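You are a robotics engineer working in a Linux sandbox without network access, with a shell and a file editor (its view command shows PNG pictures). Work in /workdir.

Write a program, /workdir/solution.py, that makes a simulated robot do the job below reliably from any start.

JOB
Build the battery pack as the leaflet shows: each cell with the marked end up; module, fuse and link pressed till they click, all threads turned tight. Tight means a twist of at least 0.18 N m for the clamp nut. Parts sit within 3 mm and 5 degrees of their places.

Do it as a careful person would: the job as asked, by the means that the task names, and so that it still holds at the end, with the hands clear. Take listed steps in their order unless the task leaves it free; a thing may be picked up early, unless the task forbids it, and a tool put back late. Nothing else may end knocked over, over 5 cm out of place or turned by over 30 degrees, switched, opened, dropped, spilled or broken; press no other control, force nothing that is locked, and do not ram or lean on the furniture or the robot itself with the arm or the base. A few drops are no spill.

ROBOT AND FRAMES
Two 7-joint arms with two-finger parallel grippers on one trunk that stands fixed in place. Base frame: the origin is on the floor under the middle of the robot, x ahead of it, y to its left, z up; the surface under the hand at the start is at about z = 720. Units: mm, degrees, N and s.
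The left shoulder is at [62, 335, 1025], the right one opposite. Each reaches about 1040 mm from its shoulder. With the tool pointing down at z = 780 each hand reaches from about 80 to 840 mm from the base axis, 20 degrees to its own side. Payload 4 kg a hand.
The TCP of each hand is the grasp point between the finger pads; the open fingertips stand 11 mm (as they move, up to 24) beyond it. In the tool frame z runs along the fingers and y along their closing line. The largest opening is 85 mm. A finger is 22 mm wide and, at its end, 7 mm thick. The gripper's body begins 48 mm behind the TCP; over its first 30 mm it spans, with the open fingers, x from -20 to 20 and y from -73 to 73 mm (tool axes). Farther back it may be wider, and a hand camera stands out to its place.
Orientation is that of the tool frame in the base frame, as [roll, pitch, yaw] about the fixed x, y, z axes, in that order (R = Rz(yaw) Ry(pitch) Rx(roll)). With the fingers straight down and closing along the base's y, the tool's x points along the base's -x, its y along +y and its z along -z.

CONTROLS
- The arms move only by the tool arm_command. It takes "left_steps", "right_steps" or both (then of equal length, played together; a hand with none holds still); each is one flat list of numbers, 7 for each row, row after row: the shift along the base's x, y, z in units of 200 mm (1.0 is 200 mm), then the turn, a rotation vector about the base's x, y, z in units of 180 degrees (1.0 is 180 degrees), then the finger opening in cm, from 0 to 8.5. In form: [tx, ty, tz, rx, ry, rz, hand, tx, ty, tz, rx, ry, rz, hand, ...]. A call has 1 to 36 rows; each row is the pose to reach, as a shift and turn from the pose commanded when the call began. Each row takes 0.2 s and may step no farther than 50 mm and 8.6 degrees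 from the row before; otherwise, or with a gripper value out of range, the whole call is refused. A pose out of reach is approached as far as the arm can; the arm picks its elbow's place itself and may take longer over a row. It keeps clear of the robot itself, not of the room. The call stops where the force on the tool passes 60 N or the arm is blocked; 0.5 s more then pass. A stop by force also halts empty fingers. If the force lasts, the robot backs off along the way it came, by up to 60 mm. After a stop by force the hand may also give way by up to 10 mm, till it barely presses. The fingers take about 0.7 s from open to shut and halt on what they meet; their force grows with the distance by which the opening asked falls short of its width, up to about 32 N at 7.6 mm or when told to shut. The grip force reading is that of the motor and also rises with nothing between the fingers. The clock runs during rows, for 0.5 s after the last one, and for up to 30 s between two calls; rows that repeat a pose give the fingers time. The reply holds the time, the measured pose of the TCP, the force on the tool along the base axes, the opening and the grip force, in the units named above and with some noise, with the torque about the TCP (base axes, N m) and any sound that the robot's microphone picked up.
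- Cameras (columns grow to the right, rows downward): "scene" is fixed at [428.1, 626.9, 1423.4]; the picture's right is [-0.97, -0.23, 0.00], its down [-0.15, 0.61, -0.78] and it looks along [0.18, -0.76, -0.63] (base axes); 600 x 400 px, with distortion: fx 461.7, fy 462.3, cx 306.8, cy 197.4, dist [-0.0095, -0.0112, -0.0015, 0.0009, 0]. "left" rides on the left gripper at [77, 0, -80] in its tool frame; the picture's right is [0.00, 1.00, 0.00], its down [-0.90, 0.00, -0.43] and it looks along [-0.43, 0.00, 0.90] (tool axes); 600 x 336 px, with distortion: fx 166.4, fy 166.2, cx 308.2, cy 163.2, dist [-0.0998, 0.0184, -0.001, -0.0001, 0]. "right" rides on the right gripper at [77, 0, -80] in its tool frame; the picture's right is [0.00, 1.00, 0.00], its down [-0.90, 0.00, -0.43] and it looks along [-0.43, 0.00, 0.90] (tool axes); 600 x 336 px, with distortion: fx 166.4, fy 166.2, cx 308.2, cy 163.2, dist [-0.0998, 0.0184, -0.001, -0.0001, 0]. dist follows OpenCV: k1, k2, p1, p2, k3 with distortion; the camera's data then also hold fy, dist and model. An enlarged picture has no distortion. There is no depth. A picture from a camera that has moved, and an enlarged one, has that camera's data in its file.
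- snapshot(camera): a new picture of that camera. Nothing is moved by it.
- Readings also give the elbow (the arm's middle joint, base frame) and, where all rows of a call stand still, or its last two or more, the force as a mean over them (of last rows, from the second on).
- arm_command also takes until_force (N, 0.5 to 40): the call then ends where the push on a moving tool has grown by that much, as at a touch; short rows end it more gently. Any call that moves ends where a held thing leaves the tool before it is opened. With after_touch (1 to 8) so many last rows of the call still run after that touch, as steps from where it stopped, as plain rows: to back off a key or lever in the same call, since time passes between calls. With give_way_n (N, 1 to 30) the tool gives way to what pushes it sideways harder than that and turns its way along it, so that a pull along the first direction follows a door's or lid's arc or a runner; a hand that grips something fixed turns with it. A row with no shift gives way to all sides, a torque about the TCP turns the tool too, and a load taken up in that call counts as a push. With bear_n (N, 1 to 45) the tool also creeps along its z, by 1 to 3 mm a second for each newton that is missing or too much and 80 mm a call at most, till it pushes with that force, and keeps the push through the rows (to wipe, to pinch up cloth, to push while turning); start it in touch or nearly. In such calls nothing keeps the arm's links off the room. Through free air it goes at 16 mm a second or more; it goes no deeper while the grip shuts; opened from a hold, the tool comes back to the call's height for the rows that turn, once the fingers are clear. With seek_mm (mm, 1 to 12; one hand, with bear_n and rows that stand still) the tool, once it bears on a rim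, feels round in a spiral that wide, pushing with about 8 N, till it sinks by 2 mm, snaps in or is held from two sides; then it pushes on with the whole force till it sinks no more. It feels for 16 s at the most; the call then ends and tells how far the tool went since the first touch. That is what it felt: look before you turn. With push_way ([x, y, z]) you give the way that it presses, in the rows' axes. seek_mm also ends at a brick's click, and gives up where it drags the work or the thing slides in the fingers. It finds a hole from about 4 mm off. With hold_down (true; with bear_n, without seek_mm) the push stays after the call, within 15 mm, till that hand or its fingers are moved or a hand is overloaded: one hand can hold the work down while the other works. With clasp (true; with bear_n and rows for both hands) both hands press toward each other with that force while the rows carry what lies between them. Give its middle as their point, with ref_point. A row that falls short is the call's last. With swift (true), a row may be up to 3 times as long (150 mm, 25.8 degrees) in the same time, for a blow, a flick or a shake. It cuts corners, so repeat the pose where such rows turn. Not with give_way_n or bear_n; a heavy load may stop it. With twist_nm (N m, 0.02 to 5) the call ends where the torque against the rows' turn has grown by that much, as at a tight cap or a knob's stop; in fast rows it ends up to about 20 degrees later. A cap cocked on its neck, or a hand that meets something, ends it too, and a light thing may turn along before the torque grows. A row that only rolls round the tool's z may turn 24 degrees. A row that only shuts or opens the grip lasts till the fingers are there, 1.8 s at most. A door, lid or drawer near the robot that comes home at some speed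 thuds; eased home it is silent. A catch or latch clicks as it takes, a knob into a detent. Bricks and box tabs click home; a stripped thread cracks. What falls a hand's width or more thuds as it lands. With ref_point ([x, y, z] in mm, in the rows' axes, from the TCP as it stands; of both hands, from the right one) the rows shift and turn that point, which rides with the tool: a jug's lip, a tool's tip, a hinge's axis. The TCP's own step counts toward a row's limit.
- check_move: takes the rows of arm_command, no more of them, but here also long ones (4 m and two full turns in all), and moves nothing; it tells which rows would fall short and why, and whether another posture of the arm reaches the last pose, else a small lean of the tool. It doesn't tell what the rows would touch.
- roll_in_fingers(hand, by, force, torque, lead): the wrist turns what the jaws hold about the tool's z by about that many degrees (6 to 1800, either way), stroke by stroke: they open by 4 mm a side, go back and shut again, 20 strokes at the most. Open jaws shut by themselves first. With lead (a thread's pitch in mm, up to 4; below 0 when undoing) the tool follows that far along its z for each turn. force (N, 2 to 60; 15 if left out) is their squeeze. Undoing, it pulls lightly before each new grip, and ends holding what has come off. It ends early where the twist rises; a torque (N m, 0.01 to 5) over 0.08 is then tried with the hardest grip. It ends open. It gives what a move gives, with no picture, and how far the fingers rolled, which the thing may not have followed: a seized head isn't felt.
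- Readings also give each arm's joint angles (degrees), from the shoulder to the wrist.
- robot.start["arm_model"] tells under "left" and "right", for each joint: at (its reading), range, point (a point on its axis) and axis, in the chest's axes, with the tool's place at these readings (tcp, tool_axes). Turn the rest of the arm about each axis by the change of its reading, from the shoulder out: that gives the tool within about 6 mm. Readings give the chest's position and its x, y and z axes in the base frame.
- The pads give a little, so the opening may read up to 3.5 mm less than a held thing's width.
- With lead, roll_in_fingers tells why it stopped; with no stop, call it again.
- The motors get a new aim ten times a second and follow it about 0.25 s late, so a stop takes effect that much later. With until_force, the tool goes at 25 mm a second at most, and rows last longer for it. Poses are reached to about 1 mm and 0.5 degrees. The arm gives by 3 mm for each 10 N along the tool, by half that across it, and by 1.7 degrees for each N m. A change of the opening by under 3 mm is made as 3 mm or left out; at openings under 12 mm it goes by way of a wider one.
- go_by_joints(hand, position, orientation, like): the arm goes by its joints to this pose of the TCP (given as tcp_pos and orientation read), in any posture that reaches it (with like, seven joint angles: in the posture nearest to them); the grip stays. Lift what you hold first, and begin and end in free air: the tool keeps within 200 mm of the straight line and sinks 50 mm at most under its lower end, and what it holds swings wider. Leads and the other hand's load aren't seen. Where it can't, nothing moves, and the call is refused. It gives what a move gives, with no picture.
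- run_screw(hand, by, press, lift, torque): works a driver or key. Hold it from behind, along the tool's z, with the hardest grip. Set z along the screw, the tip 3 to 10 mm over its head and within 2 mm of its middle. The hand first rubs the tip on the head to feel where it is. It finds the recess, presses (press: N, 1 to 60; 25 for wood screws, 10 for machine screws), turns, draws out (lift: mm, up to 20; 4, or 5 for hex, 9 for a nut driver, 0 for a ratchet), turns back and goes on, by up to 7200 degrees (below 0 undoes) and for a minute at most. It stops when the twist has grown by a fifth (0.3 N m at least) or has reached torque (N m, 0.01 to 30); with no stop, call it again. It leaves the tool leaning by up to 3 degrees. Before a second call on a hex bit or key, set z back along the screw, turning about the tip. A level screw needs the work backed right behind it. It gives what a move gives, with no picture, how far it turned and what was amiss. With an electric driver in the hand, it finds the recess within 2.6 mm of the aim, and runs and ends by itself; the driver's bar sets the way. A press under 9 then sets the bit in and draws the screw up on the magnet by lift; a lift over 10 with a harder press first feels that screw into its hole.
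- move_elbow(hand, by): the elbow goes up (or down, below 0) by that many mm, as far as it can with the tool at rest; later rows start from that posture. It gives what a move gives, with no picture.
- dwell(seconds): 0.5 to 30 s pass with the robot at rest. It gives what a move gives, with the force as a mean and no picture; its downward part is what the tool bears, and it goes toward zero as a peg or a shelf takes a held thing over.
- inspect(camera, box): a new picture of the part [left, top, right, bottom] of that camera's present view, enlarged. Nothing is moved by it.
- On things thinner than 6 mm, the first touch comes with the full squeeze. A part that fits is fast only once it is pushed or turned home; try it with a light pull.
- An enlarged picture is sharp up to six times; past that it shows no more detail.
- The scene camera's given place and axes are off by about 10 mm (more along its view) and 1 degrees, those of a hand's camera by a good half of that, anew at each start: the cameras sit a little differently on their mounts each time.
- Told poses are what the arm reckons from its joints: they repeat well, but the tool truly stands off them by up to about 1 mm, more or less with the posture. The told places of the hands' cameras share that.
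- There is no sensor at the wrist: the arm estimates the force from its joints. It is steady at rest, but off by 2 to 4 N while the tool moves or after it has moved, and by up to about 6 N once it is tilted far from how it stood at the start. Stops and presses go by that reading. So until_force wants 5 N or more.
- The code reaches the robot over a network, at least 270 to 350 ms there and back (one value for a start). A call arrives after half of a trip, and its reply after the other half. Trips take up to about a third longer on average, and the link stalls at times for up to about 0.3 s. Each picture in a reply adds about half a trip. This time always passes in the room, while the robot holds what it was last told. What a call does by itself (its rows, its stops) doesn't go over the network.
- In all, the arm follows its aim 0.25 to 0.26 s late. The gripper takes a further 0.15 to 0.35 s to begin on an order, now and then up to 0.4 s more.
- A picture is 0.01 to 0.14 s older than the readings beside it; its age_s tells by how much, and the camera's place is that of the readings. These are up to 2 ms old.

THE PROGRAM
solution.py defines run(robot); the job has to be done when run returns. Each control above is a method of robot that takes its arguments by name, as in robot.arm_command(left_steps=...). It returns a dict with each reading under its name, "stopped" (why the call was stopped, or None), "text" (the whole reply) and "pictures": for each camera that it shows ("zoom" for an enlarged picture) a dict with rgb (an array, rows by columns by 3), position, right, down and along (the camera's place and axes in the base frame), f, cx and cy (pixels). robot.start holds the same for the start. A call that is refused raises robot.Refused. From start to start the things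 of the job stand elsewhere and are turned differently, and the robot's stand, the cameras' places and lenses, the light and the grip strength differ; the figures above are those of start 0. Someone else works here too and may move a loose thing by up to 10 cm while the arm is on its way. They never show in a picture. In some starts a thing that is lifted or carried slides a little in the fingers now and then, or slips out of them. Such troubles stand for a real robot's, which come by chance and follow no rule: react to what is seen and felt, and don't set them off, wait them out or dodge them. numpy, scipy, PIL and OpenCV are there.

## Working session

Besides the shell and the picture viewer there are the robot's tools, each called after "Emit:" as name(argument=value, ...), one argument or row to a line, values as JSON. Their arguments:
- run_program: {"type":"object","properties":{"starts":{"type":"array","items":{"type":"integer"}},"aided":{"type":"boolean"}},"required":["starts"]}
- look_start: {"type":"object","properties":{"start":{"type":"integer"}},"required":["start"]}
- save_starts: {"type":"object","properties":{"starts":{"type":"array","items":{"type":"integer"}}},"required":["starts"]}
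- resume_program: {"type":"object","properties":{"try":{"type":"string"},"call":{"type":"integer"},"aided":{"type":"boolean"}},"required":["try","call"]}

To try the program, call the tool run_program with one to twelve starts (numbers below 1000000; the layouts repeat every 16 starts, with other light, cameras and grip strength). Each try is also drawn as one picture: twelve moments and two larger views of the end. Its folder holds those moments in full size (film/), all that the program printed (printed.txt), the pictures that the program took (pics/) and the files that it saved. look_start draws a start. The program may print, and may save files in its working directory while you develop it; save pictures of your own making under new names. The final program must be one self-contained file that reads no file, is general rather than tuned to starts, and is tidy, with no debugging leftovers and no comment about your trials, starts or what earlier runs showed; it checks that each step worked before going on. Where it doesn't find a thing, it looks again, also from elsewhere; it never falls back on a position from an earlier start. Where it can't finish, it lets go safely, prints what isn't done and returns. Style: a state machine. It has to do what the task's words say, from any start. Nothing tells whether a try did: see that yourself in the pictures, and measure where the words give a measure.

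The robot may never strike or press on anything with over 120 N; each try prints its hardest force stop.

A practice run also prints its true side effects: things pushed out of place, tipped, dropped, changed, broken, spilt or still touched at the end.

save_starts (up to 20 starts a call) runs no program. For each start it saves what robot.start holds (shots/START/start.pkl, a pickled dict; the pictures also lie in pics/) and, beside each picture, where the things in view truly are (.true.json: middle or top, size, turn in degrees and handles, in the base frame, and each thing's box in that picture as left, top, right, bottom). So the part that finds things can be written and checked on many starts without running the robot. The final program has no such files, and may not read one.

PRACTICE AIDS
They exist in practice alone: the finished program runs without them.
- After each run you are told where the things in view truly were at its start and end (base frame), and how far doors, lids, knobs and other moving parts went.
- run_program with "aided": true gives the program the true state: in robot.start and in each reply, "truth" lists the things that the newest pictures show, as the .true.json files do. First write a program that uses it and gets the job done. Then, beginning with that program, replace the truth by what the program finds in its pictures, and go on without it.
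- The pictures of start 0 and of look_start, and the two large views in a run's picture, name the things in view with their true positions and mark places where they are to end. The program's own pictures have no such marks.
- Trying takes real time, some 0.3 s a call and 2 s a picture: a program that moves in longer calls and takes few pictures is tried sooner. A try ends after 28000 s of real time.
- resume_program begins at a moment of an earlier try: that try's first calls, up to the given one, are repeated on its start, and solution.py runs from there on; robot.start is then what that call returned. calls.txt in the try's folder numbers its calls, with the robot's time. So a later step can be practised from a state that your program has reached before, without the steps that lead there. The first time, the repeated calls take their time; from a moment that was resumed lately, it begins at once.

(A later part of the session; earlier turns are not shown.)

```bash
cd /workdir; cat src/a_base.py src/b_parts.py src/c_view.py
```

```text
"""Builds the battery pack with two arms, guided by their hand cameras.

Lengths are in mm, angles in degrees, forces in N. A pose is a 4 x 4 matrix. The cradle's frame
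lies in the middle of its label: x points from the sockets to the cells, y along the row, z up.
"""
import itertools
from dataclasses import dataclass, field
from functools import cached_property

import cv2
import numpy as np
from numpy.linalg import inv, norm
from scipy.optimize import least_squares
from scipy.spatial import cKDTree
from scipy.spatial.transform import Rotation

TABLE = 720.0
UP = np.array([0.0, 0.0, 1.0])


class Setback(Exception):
    """A step did not work; the state machine looks round and tries again."""


# ---------------------------------------------------------------- geometry

def frame(x=0.0, y=0.0, z=0.0, roll=0.0, pitch=0.0, yaw=0.0):
    pose = np.eye(4)
    pose[:3, :3] = Rotation.from_euler("xyz", [roll, pitch, yaw], degrees=True).as_matrix()
    pose[:3, 3] = x, y, z
    return pose


def pointing(point, yaw=0.0, lean=0.0):
    """Tool pose with the fingers down; a positive lean lowers the camera's side."""
    return frame(*point, pitch=180 - lean, yaw=yaw)


def apply(pose, points):
    return np.asarray(points, float) @ pose[:3, :3].T + pose[:3, 3]


def shifted(pose, shift):
    pose = pose.copy()
    pose[:3, 3] += shift
    return pose


def stepped(pose, step):
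    """The pose shifted by step[:3] and turned about its own origin by the rotation vector step[3:]."""
    pose = shifted(pose, step[:3])
    pose[:3, :3] = cv2.Rodrigues(np.radians(np.asarray(step[3:], float)))[0] @ pose[:3, :3]
    return pose


def step_between(start, end):
    turn = Rotation.from_matrix(end[:3, :3] @ start[:3, :3].T).as_rotvec(degrees=True)
    return np.r_[end[:3, 3] - start[:3, 3], turn]


def unit(vectors):
    return vectors / np.maximum(norm(vectors, axis=-1, keepdims=True), 1e-9)


def dot(a, b):
    return np.sum(a * b, axis=-1)


def angle(a, b):
    return np.degrees(np.arccos(np.clip(dot(unit(a), unit(b)), -1, 1)))


def angle_about(axis, a, b):
    return np.degrees(np.arctan2(dot(axis, np.cross(a, b)), dot(a, b)))


def heading(pose):
    return np.degrees(np.arctan2(pose[1, 0], pose[0, 0]))


def spaced(low, high, gap):
    return np.linspace(low, high, int(np.ceil((high - low) / gap)) + 1)


def grid(*axes):
    return np.stack(np.meshgrid(*axes, indexing="ij"), -1).reshape(-1, len(axes)).astype(float)


def sample(items, most):
    return items[np.random.default_rng(0).permutation(len(items))[:most]]


def excess(value, start, span):
    """A penalty that begins at start and is 1 a span further on."""
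    return np.maximum((value - start) / span, 0) ** 2


# ---------------------------------------------------------------- the gripper's shape

def tip_length(opening):
    """How far the fingertips stand beyond the TCP."""
    return np.interp(opening, [0, 20, 40, 60, 85], [24.3, 24.3, 22.8, 19.0, 11.0])


def gripper_boxes(opening, stroke=0.0):
    """Low and high corners of boxes round the gripper as it shuts by the stroke; the pads come first."""
    tip, inner = tip_length(opening - stroke), opening / 2
    finger = [[(-11, inner - stroke / 2, tip - 38), (11, inner + 7.5, tip)],
              [(-7, inner, tip - 38), (7, inner + 12.5, tip - 6.5)],
              [(-14.5, inner, tip - 50), (14.5, inner + 32, tip - 38)],
              [(-20, max(inner - 8, 0), -50), (20, inner + 20, tip - 44)],
              [(-8, inner, -88), (8, max(63, inner + 34), tip - 50)]]
    both = [box for (x0, y0, z0), (x1, y1, z1) in finger
            for box in ([(x0, y0, z0), (x1, y1, z1)], [(x0, -y1, z0), (x1, -y0, z1)])]
    body = [[(-20, -42, -100), (20, 42, -48)], [(-38, -38, -140), (38, 38, -100)],
            [(-46, -46, -310), (46, 46, -140)], [(-55, -25, -118), (-20, 25, -82)],
            [(20, -21, -118), (98, 21, -83)], [(35, -47, -165), (80, 47, -140)]]
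    return np.array(both + body, float)


def box_corners(boxes):
    picks = np.array(list(itertools.product((0, 1), repeat=3)))
    return boxes[:, picks, np.arange(3)].reshape(-1, 3)


def box_distance(boxes, points):
    """The smallest distance between any box and any point; negative inside."""
    if not len(points):
        return np.inf
    beyond = np.maximum(boxes[:, None, 0] - points, points - boxes[:, None, 1])
    return (norm(np.maximum(beyond, 0), axis=2) + np.minimum(beyond.max(axis=2), 0)).min()


def crosses(boxes, eye, points):
    """Which lines of sight from the eye to the points pass through a box."""
    rays = np.where(np.abs(points - eye) < 1e-6, 1e-6, points - eye)
    cuts = (boxes[:, None] - eye) / rays[None, :, None]
    enter, leave = cuts.min(axis=2).max(axis=2), cuts.max(axis=2).min(axis=2)
    return ((enter < leave) & (enter < 1) & (leave > 0)).any(axis=0)


# ---------------------------------------------------------------- the parts' shapes

# Hue range, saturation range and value range of each colour once the mat has its known tint.
COLOURS = {
    "red": ((-20, 11), (0.42, 1), (0.15, 2)), "orange": ((11, 33), (0.6, 1), (0.2, 2)),
    "yellow": ((40, 66), (0.6, 1), (0.2, 2)), "wood": ((22, 50), (0.25, 0.6), (0.25, 2)),
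    "green": ((95, 175), (0.28, 1), (0.1, 2)), "blue": ((216, 243), (0.4, 1), (0.16, 2)),
    "purple": ((246, 295), (0.3, 1), (0.12, 2)), "mat": ((190, 228), (0.2, 0.5), (0.33, 2)),
    "pale": ((-60, 300), (0, 0.2), (0.36, 2)), "dark": ((-60, 300), (0, 1), (0, 0.3)),
}
COLOUR_CODE = {name: code for code, name in enumerate(COLOURS, 1)}
MAT_TINT = np.array([110.0, 140.0, 165.0])


class Solid:
    """An upright convex prism of one colour."""

    def __init__(self, outline, bottom, top, colour):
        self.outline, self.bottom, self.top, self.colour = np.array(outline, float), bottom, top, colour
        self.crisp = colour not in (None, "pale", "dark")
        self.corners = np.array([(*point, z) for z in (bottom, top) for point in self.outline])
        self.sides = np.roll(self.outline, -1, axis=0) - self.outline
        flanks = unit(np.c_[self.sides[:, 1], -self.sides[:, 0]])
        self.normals = np.vstack([np.c_[flanks, np.zeros(len(flanks))], UP, -UP])
        self.offsets = np.r_[dot(flanks, self.outline), top, -bottom]

    def depth(self, points):
        """How deep the points lie in the solid; negative outside."""
        return (self.offsets - points @ self.normals.T).min(axis=1)

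    def hides(self, eye, points):
        slope = (points - eye) @ self.normals.T
        cuts = (self.offsets - 0.05 - self.normals @ eye) / np.where(np.abs(slope) < 1e-9, 1e-9, slope)
        enter, leave = np.where(slope < 0, cuts, 0).max(axis=1), np.where(slope < 0, 1, cuts).min(axis=1)
        return enter < np.minimum(leave, 1)

    def skin(self, gap, inset=0.0):
        """Points on the surface with their normals, at least inset from the rims."""
        lengths = np.r_[0, np.cumsum(norm(self.sides, axis=1))]
        along = spaced(0, lengths[-1], gap)[:-1] + inset if inset or len(self.sides) > 4 else np.concatenate(
            [spaced(low, high, gap)[:-1] for low, high in zip(lengths, lengths[1:])])
        side = np.minimum(np.searchsorted(lengths, along, "right") - 1, len(self.sides) - 1)
        rim = self.outline[side] + unit(self.sides[side]) * (along - lengths[side])[:, None]
        heights = spaced(self.bottom + inset, self.top - inset, gap) if self.top - self.bottom >= 2 * inset else []
        face = grid(*[spaced(low + inset, max(high - inset, low + inset), gap)
                      for low, high in zip(self.outline.min(axis=0), self.outline.max(axis=0))])
        face = face[(self.offsets[:-2] - face @ self.normals[:-2, :2].T).min(axis=1) > inset - 0.01]
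        layers = [(rim, z, self.normals[side]) for z in heights]
        layers += [(face, self.top, [UP] * len(face)), (face, self.bottom, [-UP] * len(face))]
        return (np.vstack([np.c_[flat, np.full(len(flat), z)] for flat, z, _ in layers]),
                np.vstack([np.reshape(normals, (-1, 3)) for _, _, normals in layers]))


def block(length, width, bottom, top, colour, x=0.0, y=0.0):
    corners = np.array([(-1, -1), (1, -1), (1, 1), (-1, 1)]) * (length / 2, width / 2)
    return Solid(corners + (x, y), bottom, top, colour)


def rod(diameter, bottom, top, colour, x=0.0, y=0.0):
    turns = np.radians(np.arange(0, 360, 15))
    return Solid(np.c_[np.cos(turns), np.sin(turns)] * diameter / 2 + (x, y), bottom, top, colour)


@dataclass(eq=False)
class Kind:
    """What a part looks like. Its frame has z up when it is built in; the first solid is its body."""
    name: str
    solids: list
    period: float = 180.0                       # it is the same after this turn about z; 0 if it is round
    holes: list = field(default_factory=list)   # upright holes, as solids
    gap: float = 4.0                            # spacing of the points whose colours are compared
    buried: float = -np.inf                     # below this level it may be hidden in a hole
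    rests: list = field(default_factory=list)   # how it is found lying: pitch, and height over the table
    lookalikes: list = field(default_factory=lambda: [np.eye(4)])   # turns that leave its outline the same
    pins: bool = False                          # whether the solids after its body are pins

    @property
    def colour(self):
        return self.solids[0].colour

    @cached_property
    def corners(self):
        return np.vstack([solid.corners for solid in self.solids])

    @cached_property
    def points(self):
        """Points all over the part, for keeping the gripper clear of it."""
        return np.vstack([solid.skin(4.0)[0] for solid in self.solids])

    @cached_property
    def spots(self):
        """Points of known colour on the outside, their normals and their colour codes."""
        found = []
        for solid in (solid for solid in self.solids if solid.colour):
            points, normals = solid.skin(min(self.gap, np.ptp(solid.corners, axis=0).max() / 5), 1.5)
            covered = [other.depth(points + normals * 0.3) > 0 for other in self.solids if other is not solid]
            covered += [hole.depth(points) > -1.5 for hole in self.holes]
            keep = ~np.any(covered + [np.zeros(len(points), bool)], axis=0)
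            found.append(np.c_[points, normals, np.full(len(points), COLOUR_CODE[solid.colour])][keep])
        found = np.vstack(found)
        return found[:, :3], found[:, 3:6], found[:, 6].astype(int)

    @cached_property
    def halo(self):
        """Points a little way off the body, where its colour must not show when seen across their normals."""
        points, normals = self.solids[0].skin(2 * self.gap)
        points = points + 6 * normals
        keep = np.all([solid.depth(points) < -3 for solid in self.solids if solid.colour], axis=0)
        if self.size[2] < 2:
            return points[keep & (normals[:, 2] == 0)], normals[keep & (normals[:, 2] == 0)] * 0.55
        return points[keep], normals[keep]

    @cached_property
    def spins(self):
        return np.array([frame(yaw=yaw) for yaw in np.arange(0, 360, self.period or 15)])

    @cached_property
    def size(self):
        return np.ptp(self.solids[0].corners, axis=0)

    @property
    def long(self):
        return bool(self.size[1] > 100)

    def turns(self, pitch):
        """The ways in which it can lie with this pitch, as far as they look different."""
        if not self.period and pitch % 180 == 0:
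            return [frame(pitch=pitch)]
        step = 4 if self.long else 15
        return [frame(pitch=pitch, yaw=yaw) for yaw in range(0, 360 if self.period != 180 else 180, step)]


SLOT_Y = (np.arange(8) - 3.5) * 24.0
POSTS = (-108.0, 108.0)
ROW_X, POST_TOP, BLOCK_TOP, PLATE = 22.0, 79.0, 24.0, 12.0

CRADLE = Kind("cradle", period=360, gap=7, solids=[
    *[block(12, 21, -0.1, 0.1, "red", 0, y) for y in SLOT_Y[1::2]],
    *[block(0.2, 21, 8, 20, "red", 8, y) for y in SLOT_Y[1::2]],
    block(14, 26, 0, 10.8, "yellow", -25, -75), block(14, 32, 0, 12.6, None, -25, -12),
    block(11, 36, 0, 7.7, None, -25, 60), block(90, 240, -PLATE, -0.1, "dark", 2),
    block(28, 196, 0, BLOCK_TOP, None, ROW_X + 0.1),
    *[rod(5.8, 0, POST_TOP, None, ROW_X, y) for y in POSTS]])
CELL = Kind(
    "cell", period=0, gap=5, buried=-12, rests=[(0, 32.5), (0, 38.5), (180, 32.5), (180, 38.5)],
    solids=[rod(18.4, -23, 23, "green"), rod(18.4, 23, 30, "red"), rod(18.4, -30, -23, "dark"),
            rod(18.3, -32.3, 31.5, None), rod(16, 31.5, 31.7, "red"), rod(6, 31.7, 32.5, None),
            rod(13.5, -32.5, -32.3, "pale")])
CLAMP = Kind(
    "clamp", gap=9, rests=[(0, 12.5)],
    solids=[block(26.8, 231.6, -2.5, 0, "orange"), block(26, 194.5, -12.7, -2.5, "orange")],
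    holes=[*[rod(11, -13, 0, None, 0, y) for y in SLOT_Y], *[rod(7.2, -3, 0, None, 0, y) for y in POSTS]])
STRIP = Kind(
    "contact strip", gap=7, rests=[(0, 5.5), (0, 15), (-24, 11), (24, 11), (-42, 10), (42, 10)],
    solids=[block(26.2, 231.8, -0.1, 0, "green"), block(26, 231.6, -1.6, -0.1, None), block(20, 15, 0, 11, "pale"),
            *[block(10, 34, 0, 0.1, None, 0, y) for y in (-72, -24, 24, 72)],
            *[rod(6, -5.5, -1.6, None, 0, y) for y in SLOT_Y]],
    holes=[rod(7.2, -1.6, 0, None, 0, y) for y in POSTS])
NUT = Kind(
    "nut", period=0, rests=[(0, 9.7)],
    solids=[rod(25.5, -4.8, 4.8, "purple"), rod(12, -9.8, -4.8, None)], holes=[rod(6.7, -10, 5, None)])
MODULE = Kind(
    "guard module", period=360, gap=3, rests=[(0, 8.3), (-35, 8.5), (35, 8.5)], lookalikes=[frame(), frame(yaw=180)],
    solids=[block(24, 46, -1.6, 0, "blue"), block(17, 24, 0, 9.1, None, 0, -4), block(17, 24, 9.1, 9.2, "pale", 0, -4),
            Solid([(-12, 23), (-12, 14), (-3, 23)], 0, 0.1, "pale"), block(5, 29.5, -8.4, -1.6, None)])
FUSE = Kind(
    "fuse", rests=[(90, 4.5)], lookalikes=[frame(), frame(roll=180)], pins=True,
    solids=[block(8.6, 28.6, -9.4, 9.4, "red"), *[block(0.8, 8, -20.5, -9.4, None, 0, y) for y in (-8, 8)]])
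LINK = Kind(
    "link", rests=[(90, 6)], lookalikes=[frame(roll=roll) for roll in (0, 90, 180, 270)], pins=True,
    solids=[block(11.2, 21.4, -10.5, 10.5, "yellow"), *[rod(3.6, -20.5, -10.5, None, 0, y) for y in (-5.5, 5.5)]])

# ---------------------------------------------------------------- pictures

HIDDEN = 255


def picture_pose(picture):
    pose = np.eye(4)
    axes = np.array([picture["right"], picture["down"], picture["along"]]).T
    pose[:3, :3], pose[:3, 3] = Rotation.from_matrix(axes).as_matrix(), picture["position"]
    return pose


class Camera:
    """A hand camera: where it is said to sit, the measured correction to that, and its colour cast."""

    def __init__(self, picture, tool):
        self.f, self.centre = picture["f"], np.array([picture["cx"], picture["cy"]])
        self.distortion = picture["dist"][:2]
        self.size = np.array(picture["rgb"].shape[1::-1], float)
        self.told = inv(tool) @ picture_pose(picture)
        self.correction = np.eye(4)
        self.gain = np.ones(3)

    @property
    def on_tool(self):
        return self.told @ self.correction

    def box_round(self, tool, points):
        local = apply(inv(tool @ self.on_tool), points)
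        flat = np.clip(local[:, :2] / np.maximum(local[:, 2:], 1), -2, 2)
        radius = np.minimum(dot(flat, flat), 4)[:, None]
        pixels = self.centre + self.f * flat * (1 + self.distortion[0] * radius + self.distortion[1] * radius ** 2)
        low, high = np.clip(pixels.min(axis=0), 0, self.size), np.clip(pixels.max(axis=0), 0, self.size)
        half = np.clip((high - low) / 2 + 2, self.size / 12, self.size / 2)
        middle = np.clip((low + high) / 2, half, self.size - half)
        return np.clip(np.r_[middle - half, middle + half], 0, np.r_[self.size, self.size])


class View:
    """An undistorted picture, with the pose and the opening of the hand that took it."""

    def __init__(self, picture, camera, tool, opening):
        self.rgb, self.f, self.centre = picture["rgb"], picture["f"], np.array([picture["cx"], picture["cy"]])
        self.camera, self.told, self.tool, self.opening = camera, picture_pose(picture), tool, opening

    @property
    def pose(self):
        return self.told @ self.camera.correction

    def project(self, points):
        pose = self.pose
        local = (points - pose[:3, 3]) @ pose[:3, :3]
        return self.centre + self.f * local[..., :2] / np.maximum(local[..., 2:], 1e-3)

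    def shows(self, points, margin=0.0):
        """Which points lie in the picture, or no more than margin outside it."""
        half = np.array(self.rgb.shape[1::-1]) / 2
        depth = (points - self.pose[:3, 3]) @ self.pose[:3, 2]
        outside = (np.abs(self.project(points) - half) - half).max(axis=1)
        return (depth > 30) & (outside * depth < margin * self.f)

    @cached_property
    def colours(self):
        """The colour code of each pixel; 0 for none of the known ones, HIDDEN behind the fingers."""
        tinted = cv2.GaussianBlur(self.rgb.astype(np.float32), (0, 0), 0.7) * np.float32(self.camera.gain / 255)
        hsv = cv2.cvtColor(tinted, cv2.COLOR_RGB2HSV)
        hsv[..., 0] = (hsv[..., 0] + 60) % 360 - 60
        codes = np.zeros(hsv.shape[:2], np.uint8)
        for name, ranges in reversed(COLOURS.items()):
            codes[cv2.inRange(hsv, *np.transpose(ranges)) > 0] = COLOUR_CODE[name]
        for box in gripper_boxes(self.opening)[:6] + [[-1.0] * 3, [1.0] * 3]:
            pixels = self.project(apply(self.tool, box_corners(box[None])))
            cv2.fillConvexPoly(codes, cv2.convexHull(pixels.round().astype(np.int32)), HIDDEN)
        return np.pad(codes[1:-1, 1:-1], 1, constant_values=HIDDEN)

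    def refresh(self):
        """To be called when the camera's calibration has changed."""
        self.__dict__.pop("colours", None)

    def colour_at(self, pixels):
        height, width = self.colours.shape
        return self.colours[np.clip(pixels[..., 1] + 0.5, 0, height - 1).astype(int),
                            np.clip(pixels[..., 0] + 0.5, 0, width - 1).astype(int)]

    def rgb_at(self, pixels):
        return cv2.remap(self.rgb, pixels.astype(np.float32), None, cv2.INTER_LINEAR).astype(np.float32)

    def ray_to_height(self, pixels, height):
        rays = np.c_[(pixels - self.centre) / self.f, np.ones(len(pixels))] @ self.pose[:3, :3].T
        return self.pose[:3, 3] + rays * (height - self.pose[2, 3]) / rays[:, 2:]


def balance_colours(camera, views):
    """Sets the camera's gains so that the mat, the commonest bluish thing on the bench, has its tint."""
    bench = grid(spaced(500, 760, 6), spaced(-350, 300, 6), [TABLE])
    seen = np.vstack([view.rgb_at(view.project(bench)[None])[0] for view in views])
    seen = seen[seen.sum(axis=1) > 120]
    blueness = (seen[:, 2] - seen[:, 0]) / seen.sum(axis=1)
    camera.gain = MAT_TINT / np.median(seen[blueness > np.median(blueness)], axis=0)
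```

```bash
cd /workdir; cat src/c_vision.py src/c_zbench.py
```

```text
# ---------------------------------------------------------------- finding things in pictures

def likeness(kind, views, turn, places, most=400):
    """How well the part, so turned, fits the views at each of these places: about 1 at best."""
    points, normals, codes = kind.spots
    points, normals, halo, halo_normals = (apply(turn, each) for each in (points, normals, *kind.halo))
    chosen = sample(np.flatnonzero((points[:, 2] > kind.buried) & (normals[:, 2] > -0.9)), most)
    points, normals, codes = points[chosen], normals[chosen], codes[chosen]
    halo, halo_normals = sample(halo, most // 2), sample(halo_normals, most // 2)
    groups = 1.0 * (codes[:, None] == np.unique(codes))
    credit, seen = np.zeros((2, len(places), groups.shape[1]))
    spill, around = np.zeros((2, len(places)))
    for view in views:
        shown = view.shows(places, margin=np.ptp(points, axis=0).max() / 2)
        toward = unit(view.pose[:3, 3] - places[shown])
        colours = view.colour_at(view.project(places[shown, None] + points))
        weights = np.maximum(toward @ normals.T - 0.15, 0) * (colours != HIDDEN)
        credit[shown] += (weights * ((colours == codes) - 0.5 * (colours == COLOUR_CODE["mat"]))) @ groups
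        seen[shown] += weights @ groups
        colours = view.colour_at(view.project(places[shown, None] + halo))
        weights = (np.abs(toward @ halo_normals.T) < 0.5) & (colours != HIDDEN)
        spill[shown] += (weights & (colours == COLOUR_CODE[kind.colour])).sum(axis=1)
        around[shown] += weights.sum(axis=1)
    shares = np.sqrt(seen)
    return dot(shares, credit / (seen + 0.5)) / (shares.sum(axis=1) + 0.1) - 0.8 * spill / (around + 1)


def likeness_at(kind, views, pose):
    return likeness(kind, views, shifted(pose, -pose[:3, 3]), pose[None, :3, 3])[0]


def coloured_places(colour, views, places, margin):
    """Those places near which the colour shows in a fair share of the views."""
    votes, voters = np.zeros((2, len(places)))
    offsets = grid([-margin, 0, margin], [-margin, 0, margin], [0])
    for view in views:
        shown = np.flatnonzero(view.shows(places))
        colours = view.colour_at(view.project(places[shown, None] + offsets))
        votes[shown] += (colours == COLOUR_CODE[colour]).any(axis=1)
        voters[shown] += (colours != HIDDEN).all(axis=1)
    return places[votes > 0.45 * voters]


def search(kind, views, area, rests, most=1):
    """The likeliest poses, well apart, with their likeness. A rest is a height with the turns to try there."""
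    found = []
    for height, turns in rests:
        places = coloured_places(kind.colour, views, np.c_[area, np.full(len(area), height)], 0.42 * kind.size[0])
        rough = sample(places, 20000 // len(turns))
        if len(places):
            scores = np.array([likeness(kind, views, turn, rough, 50) for turn in turns])
            leads = np.argsort(-scores, axis=None)[:15 + 6 * most]
            for which in np.unique(leads // len(rough)):
                near = cKDTree(rough[leads[leads // len(rough) == which] % len(rough)]).query(places)[0] < 14
                found += [(score, shifted(turns[which], place))
                          for score, place in zip(likeness(kind, views, turns[which], places[near]), places[near])]
    best = []
    for score, pose in sorted(found, key=lambda entry: -entry[0]):
        if len(best) < most and all(norm(pose[:2, 3] - other[:2, 3]) > 17 for _, other in best):
            best.append((score, pose))
    return best


def outline_points(kind, solid, pose, view):
    """Points on the visible outline of one solid of a part, with their outward directions in the picture."""
    pixels = view.project(apply(pose, solid.corners))
    starts = cv2.convexHull(pixels.astype(np.float32), returnPoints=False).ravel()
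    ends = np.roll(starts, -1)
    sides = pixels[ends] - pixels[starts]
    lengths = np.r_[0, np.cumsum(norm(solid.corners[ends] - solid.corners[starts], axis=1))]
    along = spaced(0.4, lengths[-1] - 0.4, max(lengths[-1] / 160, 1.2))
    side = np.searchsorted(lengths, along) - 1
    share = ((along - lengths[side]) / np.diff(lengths)[side])[:, None]
    points = solid.corners[starts[side]] * (1 - share) + solid.corners[ends[side]] * share
    outward = unit(sides[side, ::-1] * [1, -1])
    outward *= np.sign(dot(outward, pixels[starts[side]] - pixels.mean(axis=0)))[:, None]
    eye = apply(inv(pose), view.pose[:3, 3])
    hidden = [other.hides(eye, 2 * points - eye if other.colour == solid.colour else points)
              for other in kind.solids if other is not solid]
    keep = ~np.any(hidden + [np.zeros(len(points), bool)], axis=0)
    return apply(pose, points[keep]), outward[keep]


def find_edges(view, points, outward, colour, reach):
    """Where the colour ends, within reach of each outline point.

    Returns the points that could be seen, the normals of the planes from the camera through their
    edges, and which of them had an edge.
    """
    scale = view.f / norm(points.mean(axis=0) - view.pose[:3, 3])
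    band = int(np.clip(round(scale), 2, 5))
    offsets = np.arange(-int(reach * scale) - 2 * band, int(reach * scale) + 2 * band + 1)
    centres = view.project(points)
    colours = view.colour_at(centres[:, None] + offsets[:, None] * outward[:, None])
    sums = [np.cumsum(mask, axis=1) for mask in (colours == COLOUR_CODE[colour], colours == HIDDEN)]
    inner, middle, outer = sums[0][:, :-2 * band], sums[0][:, band:-band], sums[0][:, 2 * band:]
    fall = (2 * middle - inner - outer) / band * (sums[1][:, 2 * band:] == sums[1][:, :-2 * band])
    cuts = offsets[band:-band] + 0.5
    best = np.argmax(fall - 0.3 * np.abs(cuts) / cuts[-1], axis=1)
    edges = centres + cuts[best, None] * outward
    profile = view.rgb_at(edges[:, None] + np.linspace(-2.5, 2.5, 11)[:, None] * outward[:, None])
    contrast = profile[:, :1] - profile[:, -1:]
    inside = np.clip(dot(profile - profile[:, -1:], contrast) / (dot(contrast, contrast) + 1), 0, 1)
    edges += (inside.sum(axis=1) / 2 - 2.75)[:, None] * outward
    planes = unit(np.c_[outward, -dot(outward, edges - view.centre) / view.f] @ view.pose[:3, :3].T)
    found = fall.max(axis=1) > 0.7
    seen = found | (view.colour_at(centres) != HIDDEN)
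    return points[seen], planes[seen], found[seen]


def fit_outline(kind, views, guess, play, axes=np.eye(3), reach=6.0):
    """Moves the part till its outlines lie on the edges in the views.

    play tells how far the guess may be off, along and about the given axes. Returns the pose and the
    share of the visible outline that lies on an edge.
    """
    pose, share = guess, 0.0
    prior = np.kron(np.eye(2), axes.T) / np.array(play, float)[:, None]
    for reach in np.maximum(reach * np.array([1, 1, 0.6, 0.35, 0.2]), 1.5):
        rows = []
        for view, solid in itertools.product(views, kind.solids):
            if solid.crisp:
                points, outward = outline_points(kind, solid, pose, view)
                if len(points):
                    points, planes, found = find_edges(view, points, outward, solid.colour, reach)
                    levers = np.radians(np.cross(points - pose[:3, 3], planes))
                    rows.append(np.c_[planes, levers, dot(planes, view.pose[:3, 3] - points), found])
        rows = np.vstack(rows + [np.zeros((0, 8))])
        slopes, gaps = rows[rows[:, 7] > 0, :6], rows[rows[:, 7] > 0, 6]
        if len(gaps) < 8:
            return pose, 0.0
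        step, moved = np.zeros(6), step_between(guess, pose)
        for width in reach * np.array([0.8, 0.4, 0.25]):
            weights = np.sqrt(160 * len(views) / max(len(gaps), 60) / (1 + ((gaps - slopes @ step) / width) ** 2))
            step = np.linalg.lstsq(np.vstack([slopes * weights[:, None], prior]),
                                   np.r_[gaps * weights, -prior @ moved], rcond=None)[0]
        pose, share = stepped(pose, step), np.sum(np.abs(gaps - slopes @ step) < 0.8) / len(rows)
    return pose, share


def pin_contrast(kind, views, pose):
    """How clearly a part's pins stand out from what lies beside them: 0 to 1."""
    contrasts = [np.zeros(1)]
    for view, pin in itertools.product(views, kind.solids[1:] if kind.pins else []):
        aside = np.ptp(pin.outline[:, 1]) / 2 + 1.8
        points = grid([0], pin.outline[:, 1].mean() + [-aside, 0, aside], spaced(pin.bottom + 2.5, pin.top - 2, 1))
        hidden = kind.solids[0].hides(apply(inv(pose), view.pose[:3, 3]), points)
        pixels = view.project(apply(pose, points))
        seen = ~(hidden | (view.colour_at(pixels) == HIDDEN)).reshape(3, -1).any(axis=0)
        left, middle, right = view.rgb_at(pixels.reshape(3, -1, 2))
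        contrasts.append(np.sqrt(np.maximum(dot(middle - left, middle - right), 0))[seen])
    return min(np.concatenate(contrasts).mean() / 60, 1)


def fit_part(kind, views, guess, play, reach=6.0):
    """Fits a lying part and finds which way round it lies. Returns its pose, likeness and share of outline."""
    pose, share = fit_outline(kind, views, guess, play, reach=reach)
    if len(kind.lookalikes) > 1:
        pose = max((pose @ turn for turn in kind.lookalikes),
                   key=lambda pose: likeness_at(kind, views, pose) + pin_contrast(kind, views, pose))
    return pose, likeness_at(kind, views, pose), share


# ---------------------------------------------------------------- the cradle's label

LABEL_CORNERS = grid([-14, 14], [-104, 104], [0, 22])
MARKS = [(slot % 2 == 1, pose) for slot, y in enumerate(SLOT_Y)
         for pose in (frame(0, y, 0), frame(8.1, y, 13.8, pitch=-90))]


def read_marks(view, cradle):
    """The middles of the label's plus and minus marks: in the cradle's frame and in the picture."""
    fine, room = 0.25, 26
    across, along = np.meshgrid(*[np.arange(-half - room, half + room + 1) * fine for half in (28, 46)], indexing="ij")
    u, v = np.abs(across[room:-room, room:-room]), np.abs(along[room:-room, room:-room])
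    minus = (v < 4) & (u < 1) | (v > 10.7) | (u > 6.2)
    patch = np.stack([across, along, 0 * along], -1)
    found = []
    for plus, mark in MARKS:
        pose = cradle @ mark
        pixels, sight = view.project(apply(pose, patch)), view.pose[:3, 3] - pose[:3, 3]
        if angle(sight, pose[:3, 2]) > 68 or np.any(view.colour_at(pixels[room:-room:8, room:-room:8]) == HIDDEN):
            continue
        shape = (minus | plus & (v < 1) & (u < 4.3)).astype(np.float32)
        shape = cv2.GaussianBlur(shape, (0, 0), 0.8 * norm(sight) / view.f / fine)
        match = cv2.matchTemplate(view.rgb_at(pixels).min(axis=2), shape, cv2.TM_CCOEFF_NORMED)
        _, score, _, (column, row) = cv2.minMaxLoc(match)
        if score > 0.6 and 0 < column < 2 * room and 0 < row < 2 * room:
            shift = [at - room + (low - high) / (2 * (low - 2 * top + high) - 1e-9) for at, (low, top, high) in
                     ((row, match[row - 1:row + 2, column]), (column, match[row, column - 1:column + 2]))]
            found.append(np.r_[mark[:3, 3], view.project(apply(pose, np.r_[shift, 0] * fine))])
    return np.reshape(found, (-1, 5))


def sight_label(view, near):
    """Looks for the label round this pose. Returns the cradle's rough pose and the marks, or None."""
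    area = near[:2, 3] + grid(spaced(-21, 21, 3), spaced(-21, 21, 3))
    turns = [frame(yaw=heading(near) + turn) for turn in spaced(-6, 6, 2)]
    for score, pose in search(CRADLE, [view], area, [(near[2, 3], turns)]):
        marks = read_marks(view, pose)
        if score > 0.35 and len(marks) >= 4:
            pose = fit_label([(view, marks)], pose)[0]
            marks = read_marks(view, pose)
            if len(marks) >= 4 and np.ptp(marks[:, 1]) > 70:
                return pose, marks
    return None


def fit_label(sightings, guess, camera=None, rise=1.0):
    """The cradle's pose from marks in views, and how far they miss; with a camera, that is calibrated too."""
    def misses(x):
        if camera:
            camera.correction = stepped(np.eye(4), x[4:])
        pose = frame(*x[:3], yaw=x[3])
        return np.concatenate([(view.project(apply(pose, marks[:, :3])) - marks[:, 3:]).ravel()
                               * norm(view.pose[:3, 3] - x[:3]) / view.f for view, marks in sightings])

    def residuals(x):
        return np.r_[misses(x) / 0.5, (x[2] - guess[2, 3]) / rise, x[4:] / np.repeat([8.0, 0.8], 3)[:len(x) - 4]]

    start = np.r_[guess[:3, 3], heading(guess), np.zeros(6 if camera else 0)]
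    x = least_squares(residuals, start, loss="soft_l1").x
    return frame(*x[:3], yaw=x[3]), np.median(np.abs(misses(x)))



# ---------------------------------------------------------------- the bench and what lies on it

@dataclass(eq=False)
class Part:
    kind: Kind
    pose: np.ndarray

    @property
    def points(self):
        return apply(self.pose, self.kind.points)


def count_colours(views, points, *groups):
    """For each group of colours, in how many views each point shows one of them."""
    colours = np.array([np.where(view.shows(points), view.colour_at(view.project(points)), HIDDEN) for view in views])
    return [np.isin(colours, [COLOUR_CODE[name] for name in group]).sum(axis=0) for group in groups]


class Bench:
    """The blue mat, the boards that stand behind it, and the wooden things on and beside it."""

    def __init__(self, views):
        xs, ys = spaced(380, 920, 4), spaced(-760, 680, 4)
        floor = grid(xs, ys, [TABLE])
        blue, other = count_colours(views, floor, ["mat"], ["pale", "green"])
        mask = cv2.morphologyEx((blue > other).reshape(len(xs), -1).astype(np.uint8), cv2.MORPH_OPEN, np.ones((3, 3)))
        _, patches, sizes, _ = cv2.connectedComponentsWithStats(mask)
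        self.mat = floor[(sizes[patches.ravel(), cv2.CC_STAT_AREA] > 250) & (mask.ravel() > 0)]
        if len(self.mat) < 1500:
            raise Setback("the mat was not seen")
        middle, sides, turn = cv2.minAreaRect(self.mat[:, :2].astype(np.float32))
        self.pose = frame(*middle, TABLE, yaw=(turn + 45) % 90 - 45)
        self.half = np.sort(sides) / 2 + 2
        boards = grid([self.half[0] + 18], spaced(-700, 700, 8), spaced(0, 280, 8))
        boards[:, 0] += np.minimum(0.3 * boards[:, 2], 32)
        self.boards, self.wood = apply(self.pose, boards), self.wooden_things(views)

    def area(self, gap, front, back, left, right):
        """Points all over the mat and these margins round it."""
        across, along = self.half
        points = grid(spaced(-across - front, across + back, gap), spaced(-along - right, along + left, gap), [0])
        return apply(self.pose, points)[:, :2]

    def wooden_things(self, views):
        """Fills the room that looks wooden from all sides; only beside the mat is any of it tall."""
        columns, layers = self.area(2.5, 20, 10, 20, 170), []
        beside = apply(inv(self.pose), np.c_[columns, np.zeros(len(columns))])[:, 1] < -self.half[1] - 10
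        for height in (4, 12.5, 19, 29, 42, 56, 70, 85, 100):
            points = np.c_[columns, np.full(len(columns), TABLE + height)]
            wood, blue, other = count_colours(views, points, ["wood"], ["mat"],
                                              ["green", "pale", "red", "yellow", "orange"])
            solid = (wood > 1 + 4 * blue + np.where(beside, 3, 0.7) * other) & (beside | (height < 35))
            columns, beside = columns[solid], beside[solid]
            layers.append(points[solid])
        return np.vstack(layers)

    def carve(self, view):
        """Drops the supposed wood through which a close view sees something blue."""
        self.wood = self.wood[count_colours([view], self.wood, ["mat", "blue"])[0] == 0]


def resting_play(kind):
    """How far a lying part may be from where the search has it; only some parts are found leaning."""
    leans = any(pitch % 90 for pitch, _ in kind.rests)
    return [6, 6, 3, 8, 8, 8] if leans else [6, 6, 0.1, 0.05, 0.05, 8 if kind.period else 0.05]


def find_loose(kind, views, bench, known, most):
    """Up to so many parts of a kind that are none of the known ones, the likeliest first."""
    area = bench.area(5 if kind.long else 3, 15, -25 if kind.long else 5, 15, 0 if kind.colour == "green" else 130)
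    taken = [part.points[:, :2] for part in known if part.kind in (CRADLE, kind)]
    area = area[cKDTree(np.vstack(taken)).query(area)[0] > 6]
    rests = [(TABLE + height, kind.turns(pitch)) for pitch, height in kind.rests]
    fits = []
    for _, guess in search(kind, views, area, rests, most + 4):
        pose, score, share = fit_part(kind, views, guess, resting_play(kind), reach=12 if kind.long else 5)
        if score > 0.28 and share > 0.1:
            oddness = abs(pose[2, 2] ** 2 - np.cos(np.radians(kind.rests[0][0])) ** 2)
            fits.append((score + share - 0.2 * oddness, pose))
    found = []
    for score, pose in sorted(fits, key=lambda fit: -fit[0]):
        if all(norm(pose[:2, 3] - other.pose[:2, 3]) > 17 for _, other in found):
            found.append((score, Part(kind, pose)))
    return found
```

```bash
cd /workdir; cat src/d_hand.py src/e_plan.py
```

```text
# ---------------------------------------------------------------- one arm with its gripper and camera

UPPER_ARM, FOREARM, WRIST_TO_TCP = 420.8, 314.4, 309.5
LONGEST_REACH = 727.0
ELBOW_SWINGS = np.arange(0.0, 61.0, 10.0)
ROW_SHIFT, ROW_TURN, MOST_ROWS = 45.0, 8.0, 36


def swing_and_twist(pose):
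    """The tool's tilt from straight down as a rotation vector, and its turn about its own axis."""
    tilt = unit(np.cross(-UP, pose[:3, 2])) * angle(-UP, pose[:3, 2])
    upright = stepped(pose, np.r_[0, 0, 0, -tilt])
    return tilt, heading(upright) + 180


class Hand:
    def __init__(self, robot, name):
        self.robot, self.name = robot, name
        self.side = 1 if name == "left" else -1
        self.shoulder = np.array([62.0, 335.0 * self.side, 1025.0])
        self.reply = robot.start
        self.aim = self.pose
        self.opening = min(self.width, 85.0)
        self.camera = Camera(robot.start["pictures"][name], self.pose)
        self.label_height = None        # of the cradle's label as this arm reckons it, once it is calibrated

    def reading(self, key):
        return self.reply[f"{self.name}_{key}"]

    @property
    def pose(self):
        return frame(*self.reading("tcp_pos"), *self.reading("orientation"))

    @property
    def width(self):
        return self.reading("width")

    # -- what the arm can reach

    def wrist_joints(self, poses):
        """Reach, and joints 5 to 7 for each swing of the elbow, at each of these tool poses."""
        along, closing = poses[:, None, :3, 2], poses[:, None, :3, 1]
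        arm = poses[:, None, :3, 3] - WRIST_TO_TCP * along - self.shoulder
        reach = norm(arm, axis=-1, keepdims=True)
        way, length = arm / reach, np.clip(reach, 150, UPPER_ARM + FOREARM - 1)
        outward = self.side * unit(np.cross(UP, way))
        swings = np.radians(ELBOW_SWINGS)[:, None]
        aside = np.cos(swings) * self.side * np.cross(way, outward) + np.sin(swings) * outward
        ahead = (length ** 2 + UPPER_ARM ** 2 - FOREARM ** 2) / (2 * length)
        elbow = ahead * way + np.sqrt(UPPER_ARM ** 2 - ahead ** 2) * aside
        forearm = unit(length * way - elbow)
        hinge = unit(np.cross(forearm, along))
        return (reach[:, 0, 0], angle_about(forearm, unit(np.cross(elbow, forearm)), hinge),
                angle(forearm, along), self.side * angle_about(along, hinge, -closing))

    def strain(self, poses, unwound=False):
        """How awkward each pose is for the arm: 0 is easy, 1 is near a limit, over 4 out of reach."""
        reach, fifth, sixth, seventh = self.wrist_joints(np.asarray(poses))
        if unwound:
            seventh = np.unwrap(seventh, period=360, axis=0)
            seventh += 360 * np.round((self.reading("joint angles")[6] - seventh[0]) / 360)
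        wrist = (excess(np.abs(fifth), 80, 40) + excess(-sixth, -40, 12) + excess(sixth, 100, 7)
                 + excess(np.abs(seventh), 140, 15) + (ELBOW_SWINGS / 80) ** 2)
        stretch = excess(reach, 560, 250) + excess(reach, 690, 30) + excess(reach, 722, 3) + excess(-reach, -330, 35)
        return wrist.min(axis=1) + stretch + excess(-self.side * np.asarray(poses)[:, 1, 3], 90, 130)

    def within_reach(self, pose, most=LONGEST_REACH - 10):
        """The pose, drawn toward the shoulder at its height as far as the reach demands."""
        arm = pose[:3, 3] - WRIST_TO_TCP * pose[:3, 2] - self.shoulder
        over = norm(arm[:2]) - np.sqrt(max(most ** 2 - arm[2] ** 2, 1))
        return shifted(pose, -max(over, 0) * unit(arm * [1, 1, 0]))

    def can_follow(self, poses):
        every = int(np.ceil(len(poses) / MOST_ROWS))
        reply = self.robot.check_move(**self.rows(poses[::-every][::-1]))
        return "fall short" not in reply["text"]

    # -- moving

    def rows(self, poses):
        scale = [200] * 3 + [180] * 3
        steps = [np.r_[step_between(self.aim, pose) / scale, self.opening / 10] for pose in poses]
        return {f"{self.name}_steps": np.ravel(steps).tolist()}

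    def follow(self, poses, **options):
        """Plays the poses as rows. Returns why the arm stopped, or None."""
        for first in range(0, len(poses), MOST_ROWS):
            part = poses[first:first + MOST_ROWS]
            self.reply = self.robot.arm_command(**self.rows(part), **options)
            self.aim = part[-1]
            if self.reply["stopped"] or "bear_n" in options or norm(self.pose[:3, 3] - self.aim[:3, 3]) > 4:
                self.aim = self.pose
            if self.reply["stopped"]:
                return self.reply["stopped"]
        return None

    def use(self, control, **arguments):
        self.reply = getattr(self.robot, control)(hand=self.name, **arguments)
        self.aim = self.pose

    @staticmethod
    def line(start, goal, shift=ROW_SHIFT):
        step = step_between(start, goal)
        count = max(1, int(np.ceil(max(norm(step[:3]) / shift, norm(step[3:]) / ROW_TURN))))
        return [stepped(start, step * (row + 1) / count) for row in range(count)]

    def move(self, goal, shift=ROW_SHIFT):
        """A straight move through free air."""
        stopped = self.follow(self.line(self.aim, goal, shift))
        if stopped:
            raise Setback(f"the {self.name} arm was held up: {stopped}")

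    def feel(self, goal, force=8, shift=4.5):
        """A slow straight move that ends at a touch. Tells whether there was one."""
        return bool(self.follow(self.line(self.aim, goal, shift), until_force=force))

    def set_opening(self, opening):
        self.opening = float(np.clip(opening, 0, 85))
        self.follow([self.aim])

    def routes(self, goal, floor, load):
        """Paths to the goal on which gripper and load cross above the floor, the easiest first."""
        points = np.vstack([box_corners(gripper_boxes(max(self.opening, self.width))), load])
        tilt, twist = swing_and_twist(self.aim)
        last_tilt, last_twist = swing_and_twist(goal)
        turn = (last_twist - twist + 180) % 360 - 180
        step, found = goal[:3, 3] - self.aim[:3, 3], []
        for turn in (turn, turn - np.copysign(360, turn)):
            count = int(np.ceil(max(norm(step) / 40, np.hypot(turn, norm(last_tilt - tilt)) / 7.5, 1)))
            path = [self.aim]
            for share in np.linspace(0, 1, count + 1):
                pose = pointing(self.aim[:3, 3] + share * step, twist + share * turn)
                pose = stepped(pose, np.r_[0, 0, 0, tilt + share * (last_tilt - tilt)])
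                pose = shifted(pose, UP * max(floor - apply(pose, points)[:, 2].min(), 0))
                path += self.line(path[-1], self.within_reach(pose, LONGEST_REACH), 30 if share == 0 else ROW_SHIFT)
            path += self.line(path[-1], goal, 20)
            found.append((self.strain(path, unwound=True).max() + count / 30, path[1:]))
        return [path for _, path in sorted(found, key=lambda route: route[0])]

    def travel(self, goal, floor, load=np.zeros((0, 3))):
        """Goes up, across and down to the goal."""
        for path in self.routes(goal, floor, load):
            if self.can_follow(path):
                stopped = self.follow(path)
                if stopped:
                    raise Setback(f"the {self.name} arm was held up: {stopped}")
                return
        raise Setback(f"the {self.name} arm has no way to {goal[:3, 3].round()}")

    # -- looking

    def viewpoint(self, target, yaw, lean, height, aside=10.0):
        """Tool pose at this height from which the target lies that many degrees off the camera's axis."""
        pose = pointing((0, 0, height), yaw, lean)
        eye = pose @ self.camera.on_tool
        sight = (eye @ frame(roll=aside))[:3, 2]
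        spot = eye[:3, 3] + sight * (target[2] - eye[2, 3]) / sight[2]
        return self.within_reach(shifted(pose, target - spot))

    def look(self, points=None):
        """An enlarged picture that takes in these points, or all that the fingers leave free."""
        box = [100, 0, 500, 225] if points is None else self.camera.box_round(self.pose, points)
        picture = self.robot.inspect(camera=self.name, box=[float(edge) for edge in box])["pictures"]["zoom"]
        return View(picture, self.camera, self.pose, self.width)



# ---------------------------------------------------------------- where the parts go and how they can be held

@dataclass(eq=False)
class Seat:
    name: str
    kind: Kind
    pose: np.ndarray        # in the cradle's frame
    entry: float            # the part first meets the pack this far above its seat
    filled: bool = False


def leaflet():
    """The seats in the leaflet's order."""
    cells = [Seat(f"cell {8 - slot} ({'plus' if slot % 2 else 'minus'} up)", CELL,
                  frame(ROW_X, SLOT_Y[slot], 36.5, pitch=0 if slot % 2 else 180), 20) for slot in (7, 5, 3, 1, 6, 4, 2, 0)]
    return cells + [Seat("clamp", CLAMP, frame(ROW_X, 0, 72), 10), Seat("contact strip", STRIP, frame(ROW_X, 0, 73.6), 7),
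                    Seat("right nut", NUT, frame(ROW_X, POSTS[0], 83.4), 5.5),
                    Seat("left nut", NUT, frame(ROW_X, POSTS[1], 83.4), 5.5),
                    Seat("guard module", MODULE, frame(-25, 60, 9.3), 7),
                    Seat("fuse", FUSE, frame(-25, -12, 22), 11), Seat("link", LINK, frame(-25, -75, 21.3), 10)]


@dataclass(eq=False)
class Grip:
    tool: np.ndarray        # in the part's frame
    width: float
    cost: float
    lean: float


def grips(width, lowest, depth, yaws, leans, cost=0.0, side=np.eye(4)):
    """Grips from above whose pads reach down to the lowest point and overlap the part by the depth."""
    pad = grid(spaced(-11, 11, 1), [0], tip_length(width) - spaced(0, 37, 1))
    found = []
    for yaw, lean in itertools.product(yaws, leans):
        points = apply(pointing((0, 0, 0), yaw, lean), pad)
        floor = points[:, 2].min()
        middle = points[points[:, 2] < floor + depth].mean(axis=0)
        tool = pointing(np.subtract(lowest, [middle[0], middle[1], floor]), yaw, lean)
        found.append(Grip(side @ tool, width, cost + (lean / 60) ** 2, lean))
    return found


LEANS = (0, -15, 15, -30, 30, -45, 45)
LYING = frame(pitch=-90)
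GRIPS = {
    CELL: [grip for end in (frame(), frame(pitch=180)) for grip in (
        grips(18.4, (0, 0, 8.5), 24, [0], LEANS, side=end) + grips(18.4, (0, 0, 16.5), 16, [0], LEANS, 0.8, end)
        + grips(18.4, (19, 0, -6.5), 16, [0, 180], [0], 2, end @ LYING))],
    CLAMP: [grip for y in (0, -25, 25, -50, 50, -75, 75) for grip in grips(26.5, (0, y, -10.5), 10.5, [90], LEANS, (y / 55) ** 2)],
    STRIP: grips(15, (0, 0, 1.2), 10, [0], LEANS) + grips(20, (0, 0, 1.2), 10, [90], LEANS, 0.3),
    NUT: grips(25, (0, 0, -6), 11, [0], LEANS),
    MODULE: [grip for x in (0, -4, 4) for grip in grips(24, (x, -4, 1), 8, [0, 180], LEANS, abs(x) / 4)]
    + grips(17, (0, -4, 1), 8, [90, 270], LEANS, 0.3),
    FUSE: grips(29, (1.5, 0, -2.6), 7, [0, 180], (0, -20, 20, -35, 35, -45, 45, -55, 55, -62, 62), side=LYING),
    LINK: grips(22, (1.5, 0, -4), 10, [0, 180], (0, -20, 20, -35, 35, -45, 45, -55, 55, -62, 62), side=LYING),
    CRADLE: grips(32, (-25, -12, 2.5), 10, [0], (0, 15, 30, 45)),
}

TOO_COSTLY = 7.0
PICK_STROKE, RELEASE_STROKE = 9.0, 6.0
HOVER = 60.0


@dataclass
class Hold:
    """A hand holding a part that stands at a pose."""
    hand: Hand
    grip: Grip
    pose: np.ndarray
    cost: float

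    @property
    def tool(self):
        return self.pose @ self.grip.tool


@dataclass
class Move:
    """A part's way from where it lies to a seat, or else to a free spot on the mat."""
    part: Part
    pick: Hold
    place: Hold
    cost: float
    seat: Seat = None
    meeting: tuple = None       # the holds of the giving and the taking hand in a handover


def cheapest(options):
    return min((option for option in options if option), key=lambda option: option.cost, default=None)


class Planner:
    """Chooses hands and grips for one kind of part among the given obstacles."""

    def __init__(self, hands, kind, obstacles):
        self.hands, self.kind, self.obstacles = hands, kind, obstacles
        self.tree = cKDTree(obstacles[:, :2])

    def crowding(self, tool, width, stroke):
        """A penalty for the little room that the gripper has here and on its way down."""
        boxes = gripper_boxes(width + stroke, stroke)
        corners = apply(tool, box_corners(boxes))
        if corners[:, 2].min() < TABLE + 1:
            return np.inf
        near = self.obstacles[np.all((self.obstacles > corners.min(axis=0) - 6) & (self.obstacles < corners.max(axis=0) + 6), axis=1)]
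        near, room = apply(inv(tool), near), 6.0
        for lift in (0, 12, 28, 55):
            points = near - lift * tool[2, :3]
            room = min(room, box_distance(boxes, points[np.all(np.abs(points - (25, 0, -140)) < (85, 82, 175), axis=1)]))
            if room < 0.8:
                return np.inf
        return excess(-room, -6, 3.3)

    def hold(self, hand, grip, poses, stroke, lift=HOVER):
        """The easiest of these poses at which the hand can have the part in this grip, or None."""
        tools = poses @ grip.tool
        upward = tools.copy()
        upward[:, 2, 3] += lift
        costs = (np.maximum(hand.strain(tools), hand.strain(upward))
                 + excess(angle(tools[:, :3, 2], -UP), 58, 4) + (tools[:, 2, 1] / 0.45) ** 2)
        best = Hold(hand, grip, None, TOO_COSTLY)
        for which in np.argsort(costs):
            if costs[which] < best.cost - 0.05:
                cost = costs[which] + self.crowding(tools[which], grip.width, stroke)
                best = min(best, Hold(hand, grip, poses[which], cost), key=lambda hold: hold.cost)
        return best if best.pose is not None else None

    def holds(self, pose, stroke, like=None, lift=HOVER):
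        """The ways to hold the part at a pose, the easiest first; like limits them to some hands and grips."""
        pairs = [(hold.hand, hold.grip) for hold in like] if like is not None else itertools.product(self.hands, GRIPS[self.kind])
        found = [self.hold(hand, grip, pose @ self.kind.spins, stroke, lift) for hand, grip in pairs]
        return sorted(filter(None, found), key=lambda hold: hold.cost + hold.grip.cost)

    def places(self, pose):
        """The ways to hold the part in its seat; a nut has to be turned by an upright tool."""
        if self.kind is NUT:
            return [hold for hold in self.holds(pose, 9, lift=14) if hold.grip.lean == 0]
        return self.holds(pose, RELEASE_STROKE)

    @staticmethod
    def direct(part, picks, places):
        return cheapest(Move(part, pick, place, pick.cost + place.cost + pick.grip.cost) for pick in picks for place in places
                        if pick.hand is place.hand and pick.grip is place.grip)

    def handed_over(self, part, picks, places):
        """One hand picks a cell up and the other takes it by the free end."""
        pairs = [Move(part, pick, place, 3 + pick.cost + pick.grip.cost + place.cost + place.grip.cost)
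                 for pick in picks for place in places
                 if pick.hand is not place.hand and pick.grip.tool[2, 3] * place.grip.tool[2, 3] < 0]
        for move in sorted(pairs, key=lambda move: move.cost)[:12]:
            move.meeting = meet(move.pick, move.place)
            if move.meeting:
                return move
        return None

    def free_poses(self, bench, pitch, height, most=10):
        """Poses on the mat with room all round, within easy reach."""
        spots = bench.area(15, -25, -70, -25, -25)
        poses = [frame(*spot, TABLE + height, pitch=pitch, yaw=yaw) for spot in spots for yaw in (0, -25, 25)[:1 + 2 * self.kind.long]]
        spine = grid([0], spaced(-112, 112, 8) if self.kind.long else [0], [0])
        room = np.array([self.tree.query(apply(pose, spine)[:, :2])[0].min() for pose in poses])
        inside = np.array([np.all(np.abs(apply(inv(bench.pose) @ pose, spine)[:, :2]) < bench.half - 10) for pose in poses])
        merit = np.minimum(room, 55) - 0.05 * np.array([norm(pose[:2, 3] - (560, 0)) for pose in poses])
        chosen = []
        for which in np.argsort(-merit):
            if inside[which] and room[which] > 24 and all(norm(poses[which][:2, 3] - other[:2, 3]) > 50 for other in chosen):
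                chosen.append(poses[which])
        yaws = [0] if self.kind.long or not self.kind.period else range(0, 360, 30)
        return [stepped(pose, [0, 0, 0, 0, 0, yaw]) for pose in chosen[:most] for yaw in yaws]

    def staged(self, part, picks, stages, places=None):
        """Puts the part down at that stage from which it gets to its seat most easily."""
        moves = []
        for stage in stages:
            onward = self.direct(part, self.holds(stage, PICK_STROKE, places[:6]), places) if places else None
            move = (onward or not places) and self.direct(part, picks, self.holds(stage, PICK_STROKE, picks[:6]))
            if move:
                move.cost += 2 + (onward.cost if onward else 0)
                moves.append(move)
        return cheapest(moves)


def meet(pick, place):
    """Where in the air two hands can both hold a cell, or None."""
    giver_above = np.sign(pick.grip.tool[2, 3]) * pick.hand.side
    found = []
    for x, tilt, yaw in itertools.product((440, 500), (-30, -15, 0, 15, 30), (-20, 0, 20)):
        poses = frame(x, 0, 930, roll=tilt - 90 * giver_above, yaw=yaw) @ CELL.spins
        pair = []
        for hold in (pick, place):
            tools = poses @ hold.grip.tool
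            lowest = (tools @ np.c_[box_corners(gripper_boxes(30)), np.ones(128)].T)[:, 2].min(axis=1)
            costs = hold.hand.strain(tools) + excess(-lowest, -860, 10) + excess(tools[:, 2, 2], -0.3, 0.4)
            pair.append(Hold(hold.hand, hold.grip, poses[np.argmin(costs)], costs.min()))
        found.append(pair)
    for giver, taker in sorted(found, key=lambda pair: pair[0].cost + pair[1].cost):
        boxes = gripper_boxes(20 + PICK_STROKE, PICK_STROKE)
        skin = np.vstack([grid(*[spaced(low, high, 8) for low, high in box.T]) for box in boxes])
        if giver.cost + taker.cost < 3 and box_distance(boxes, apply(inv(giver.tool) @ taker.tool, skin)) > 6:
            return giver, taker
    return None
```

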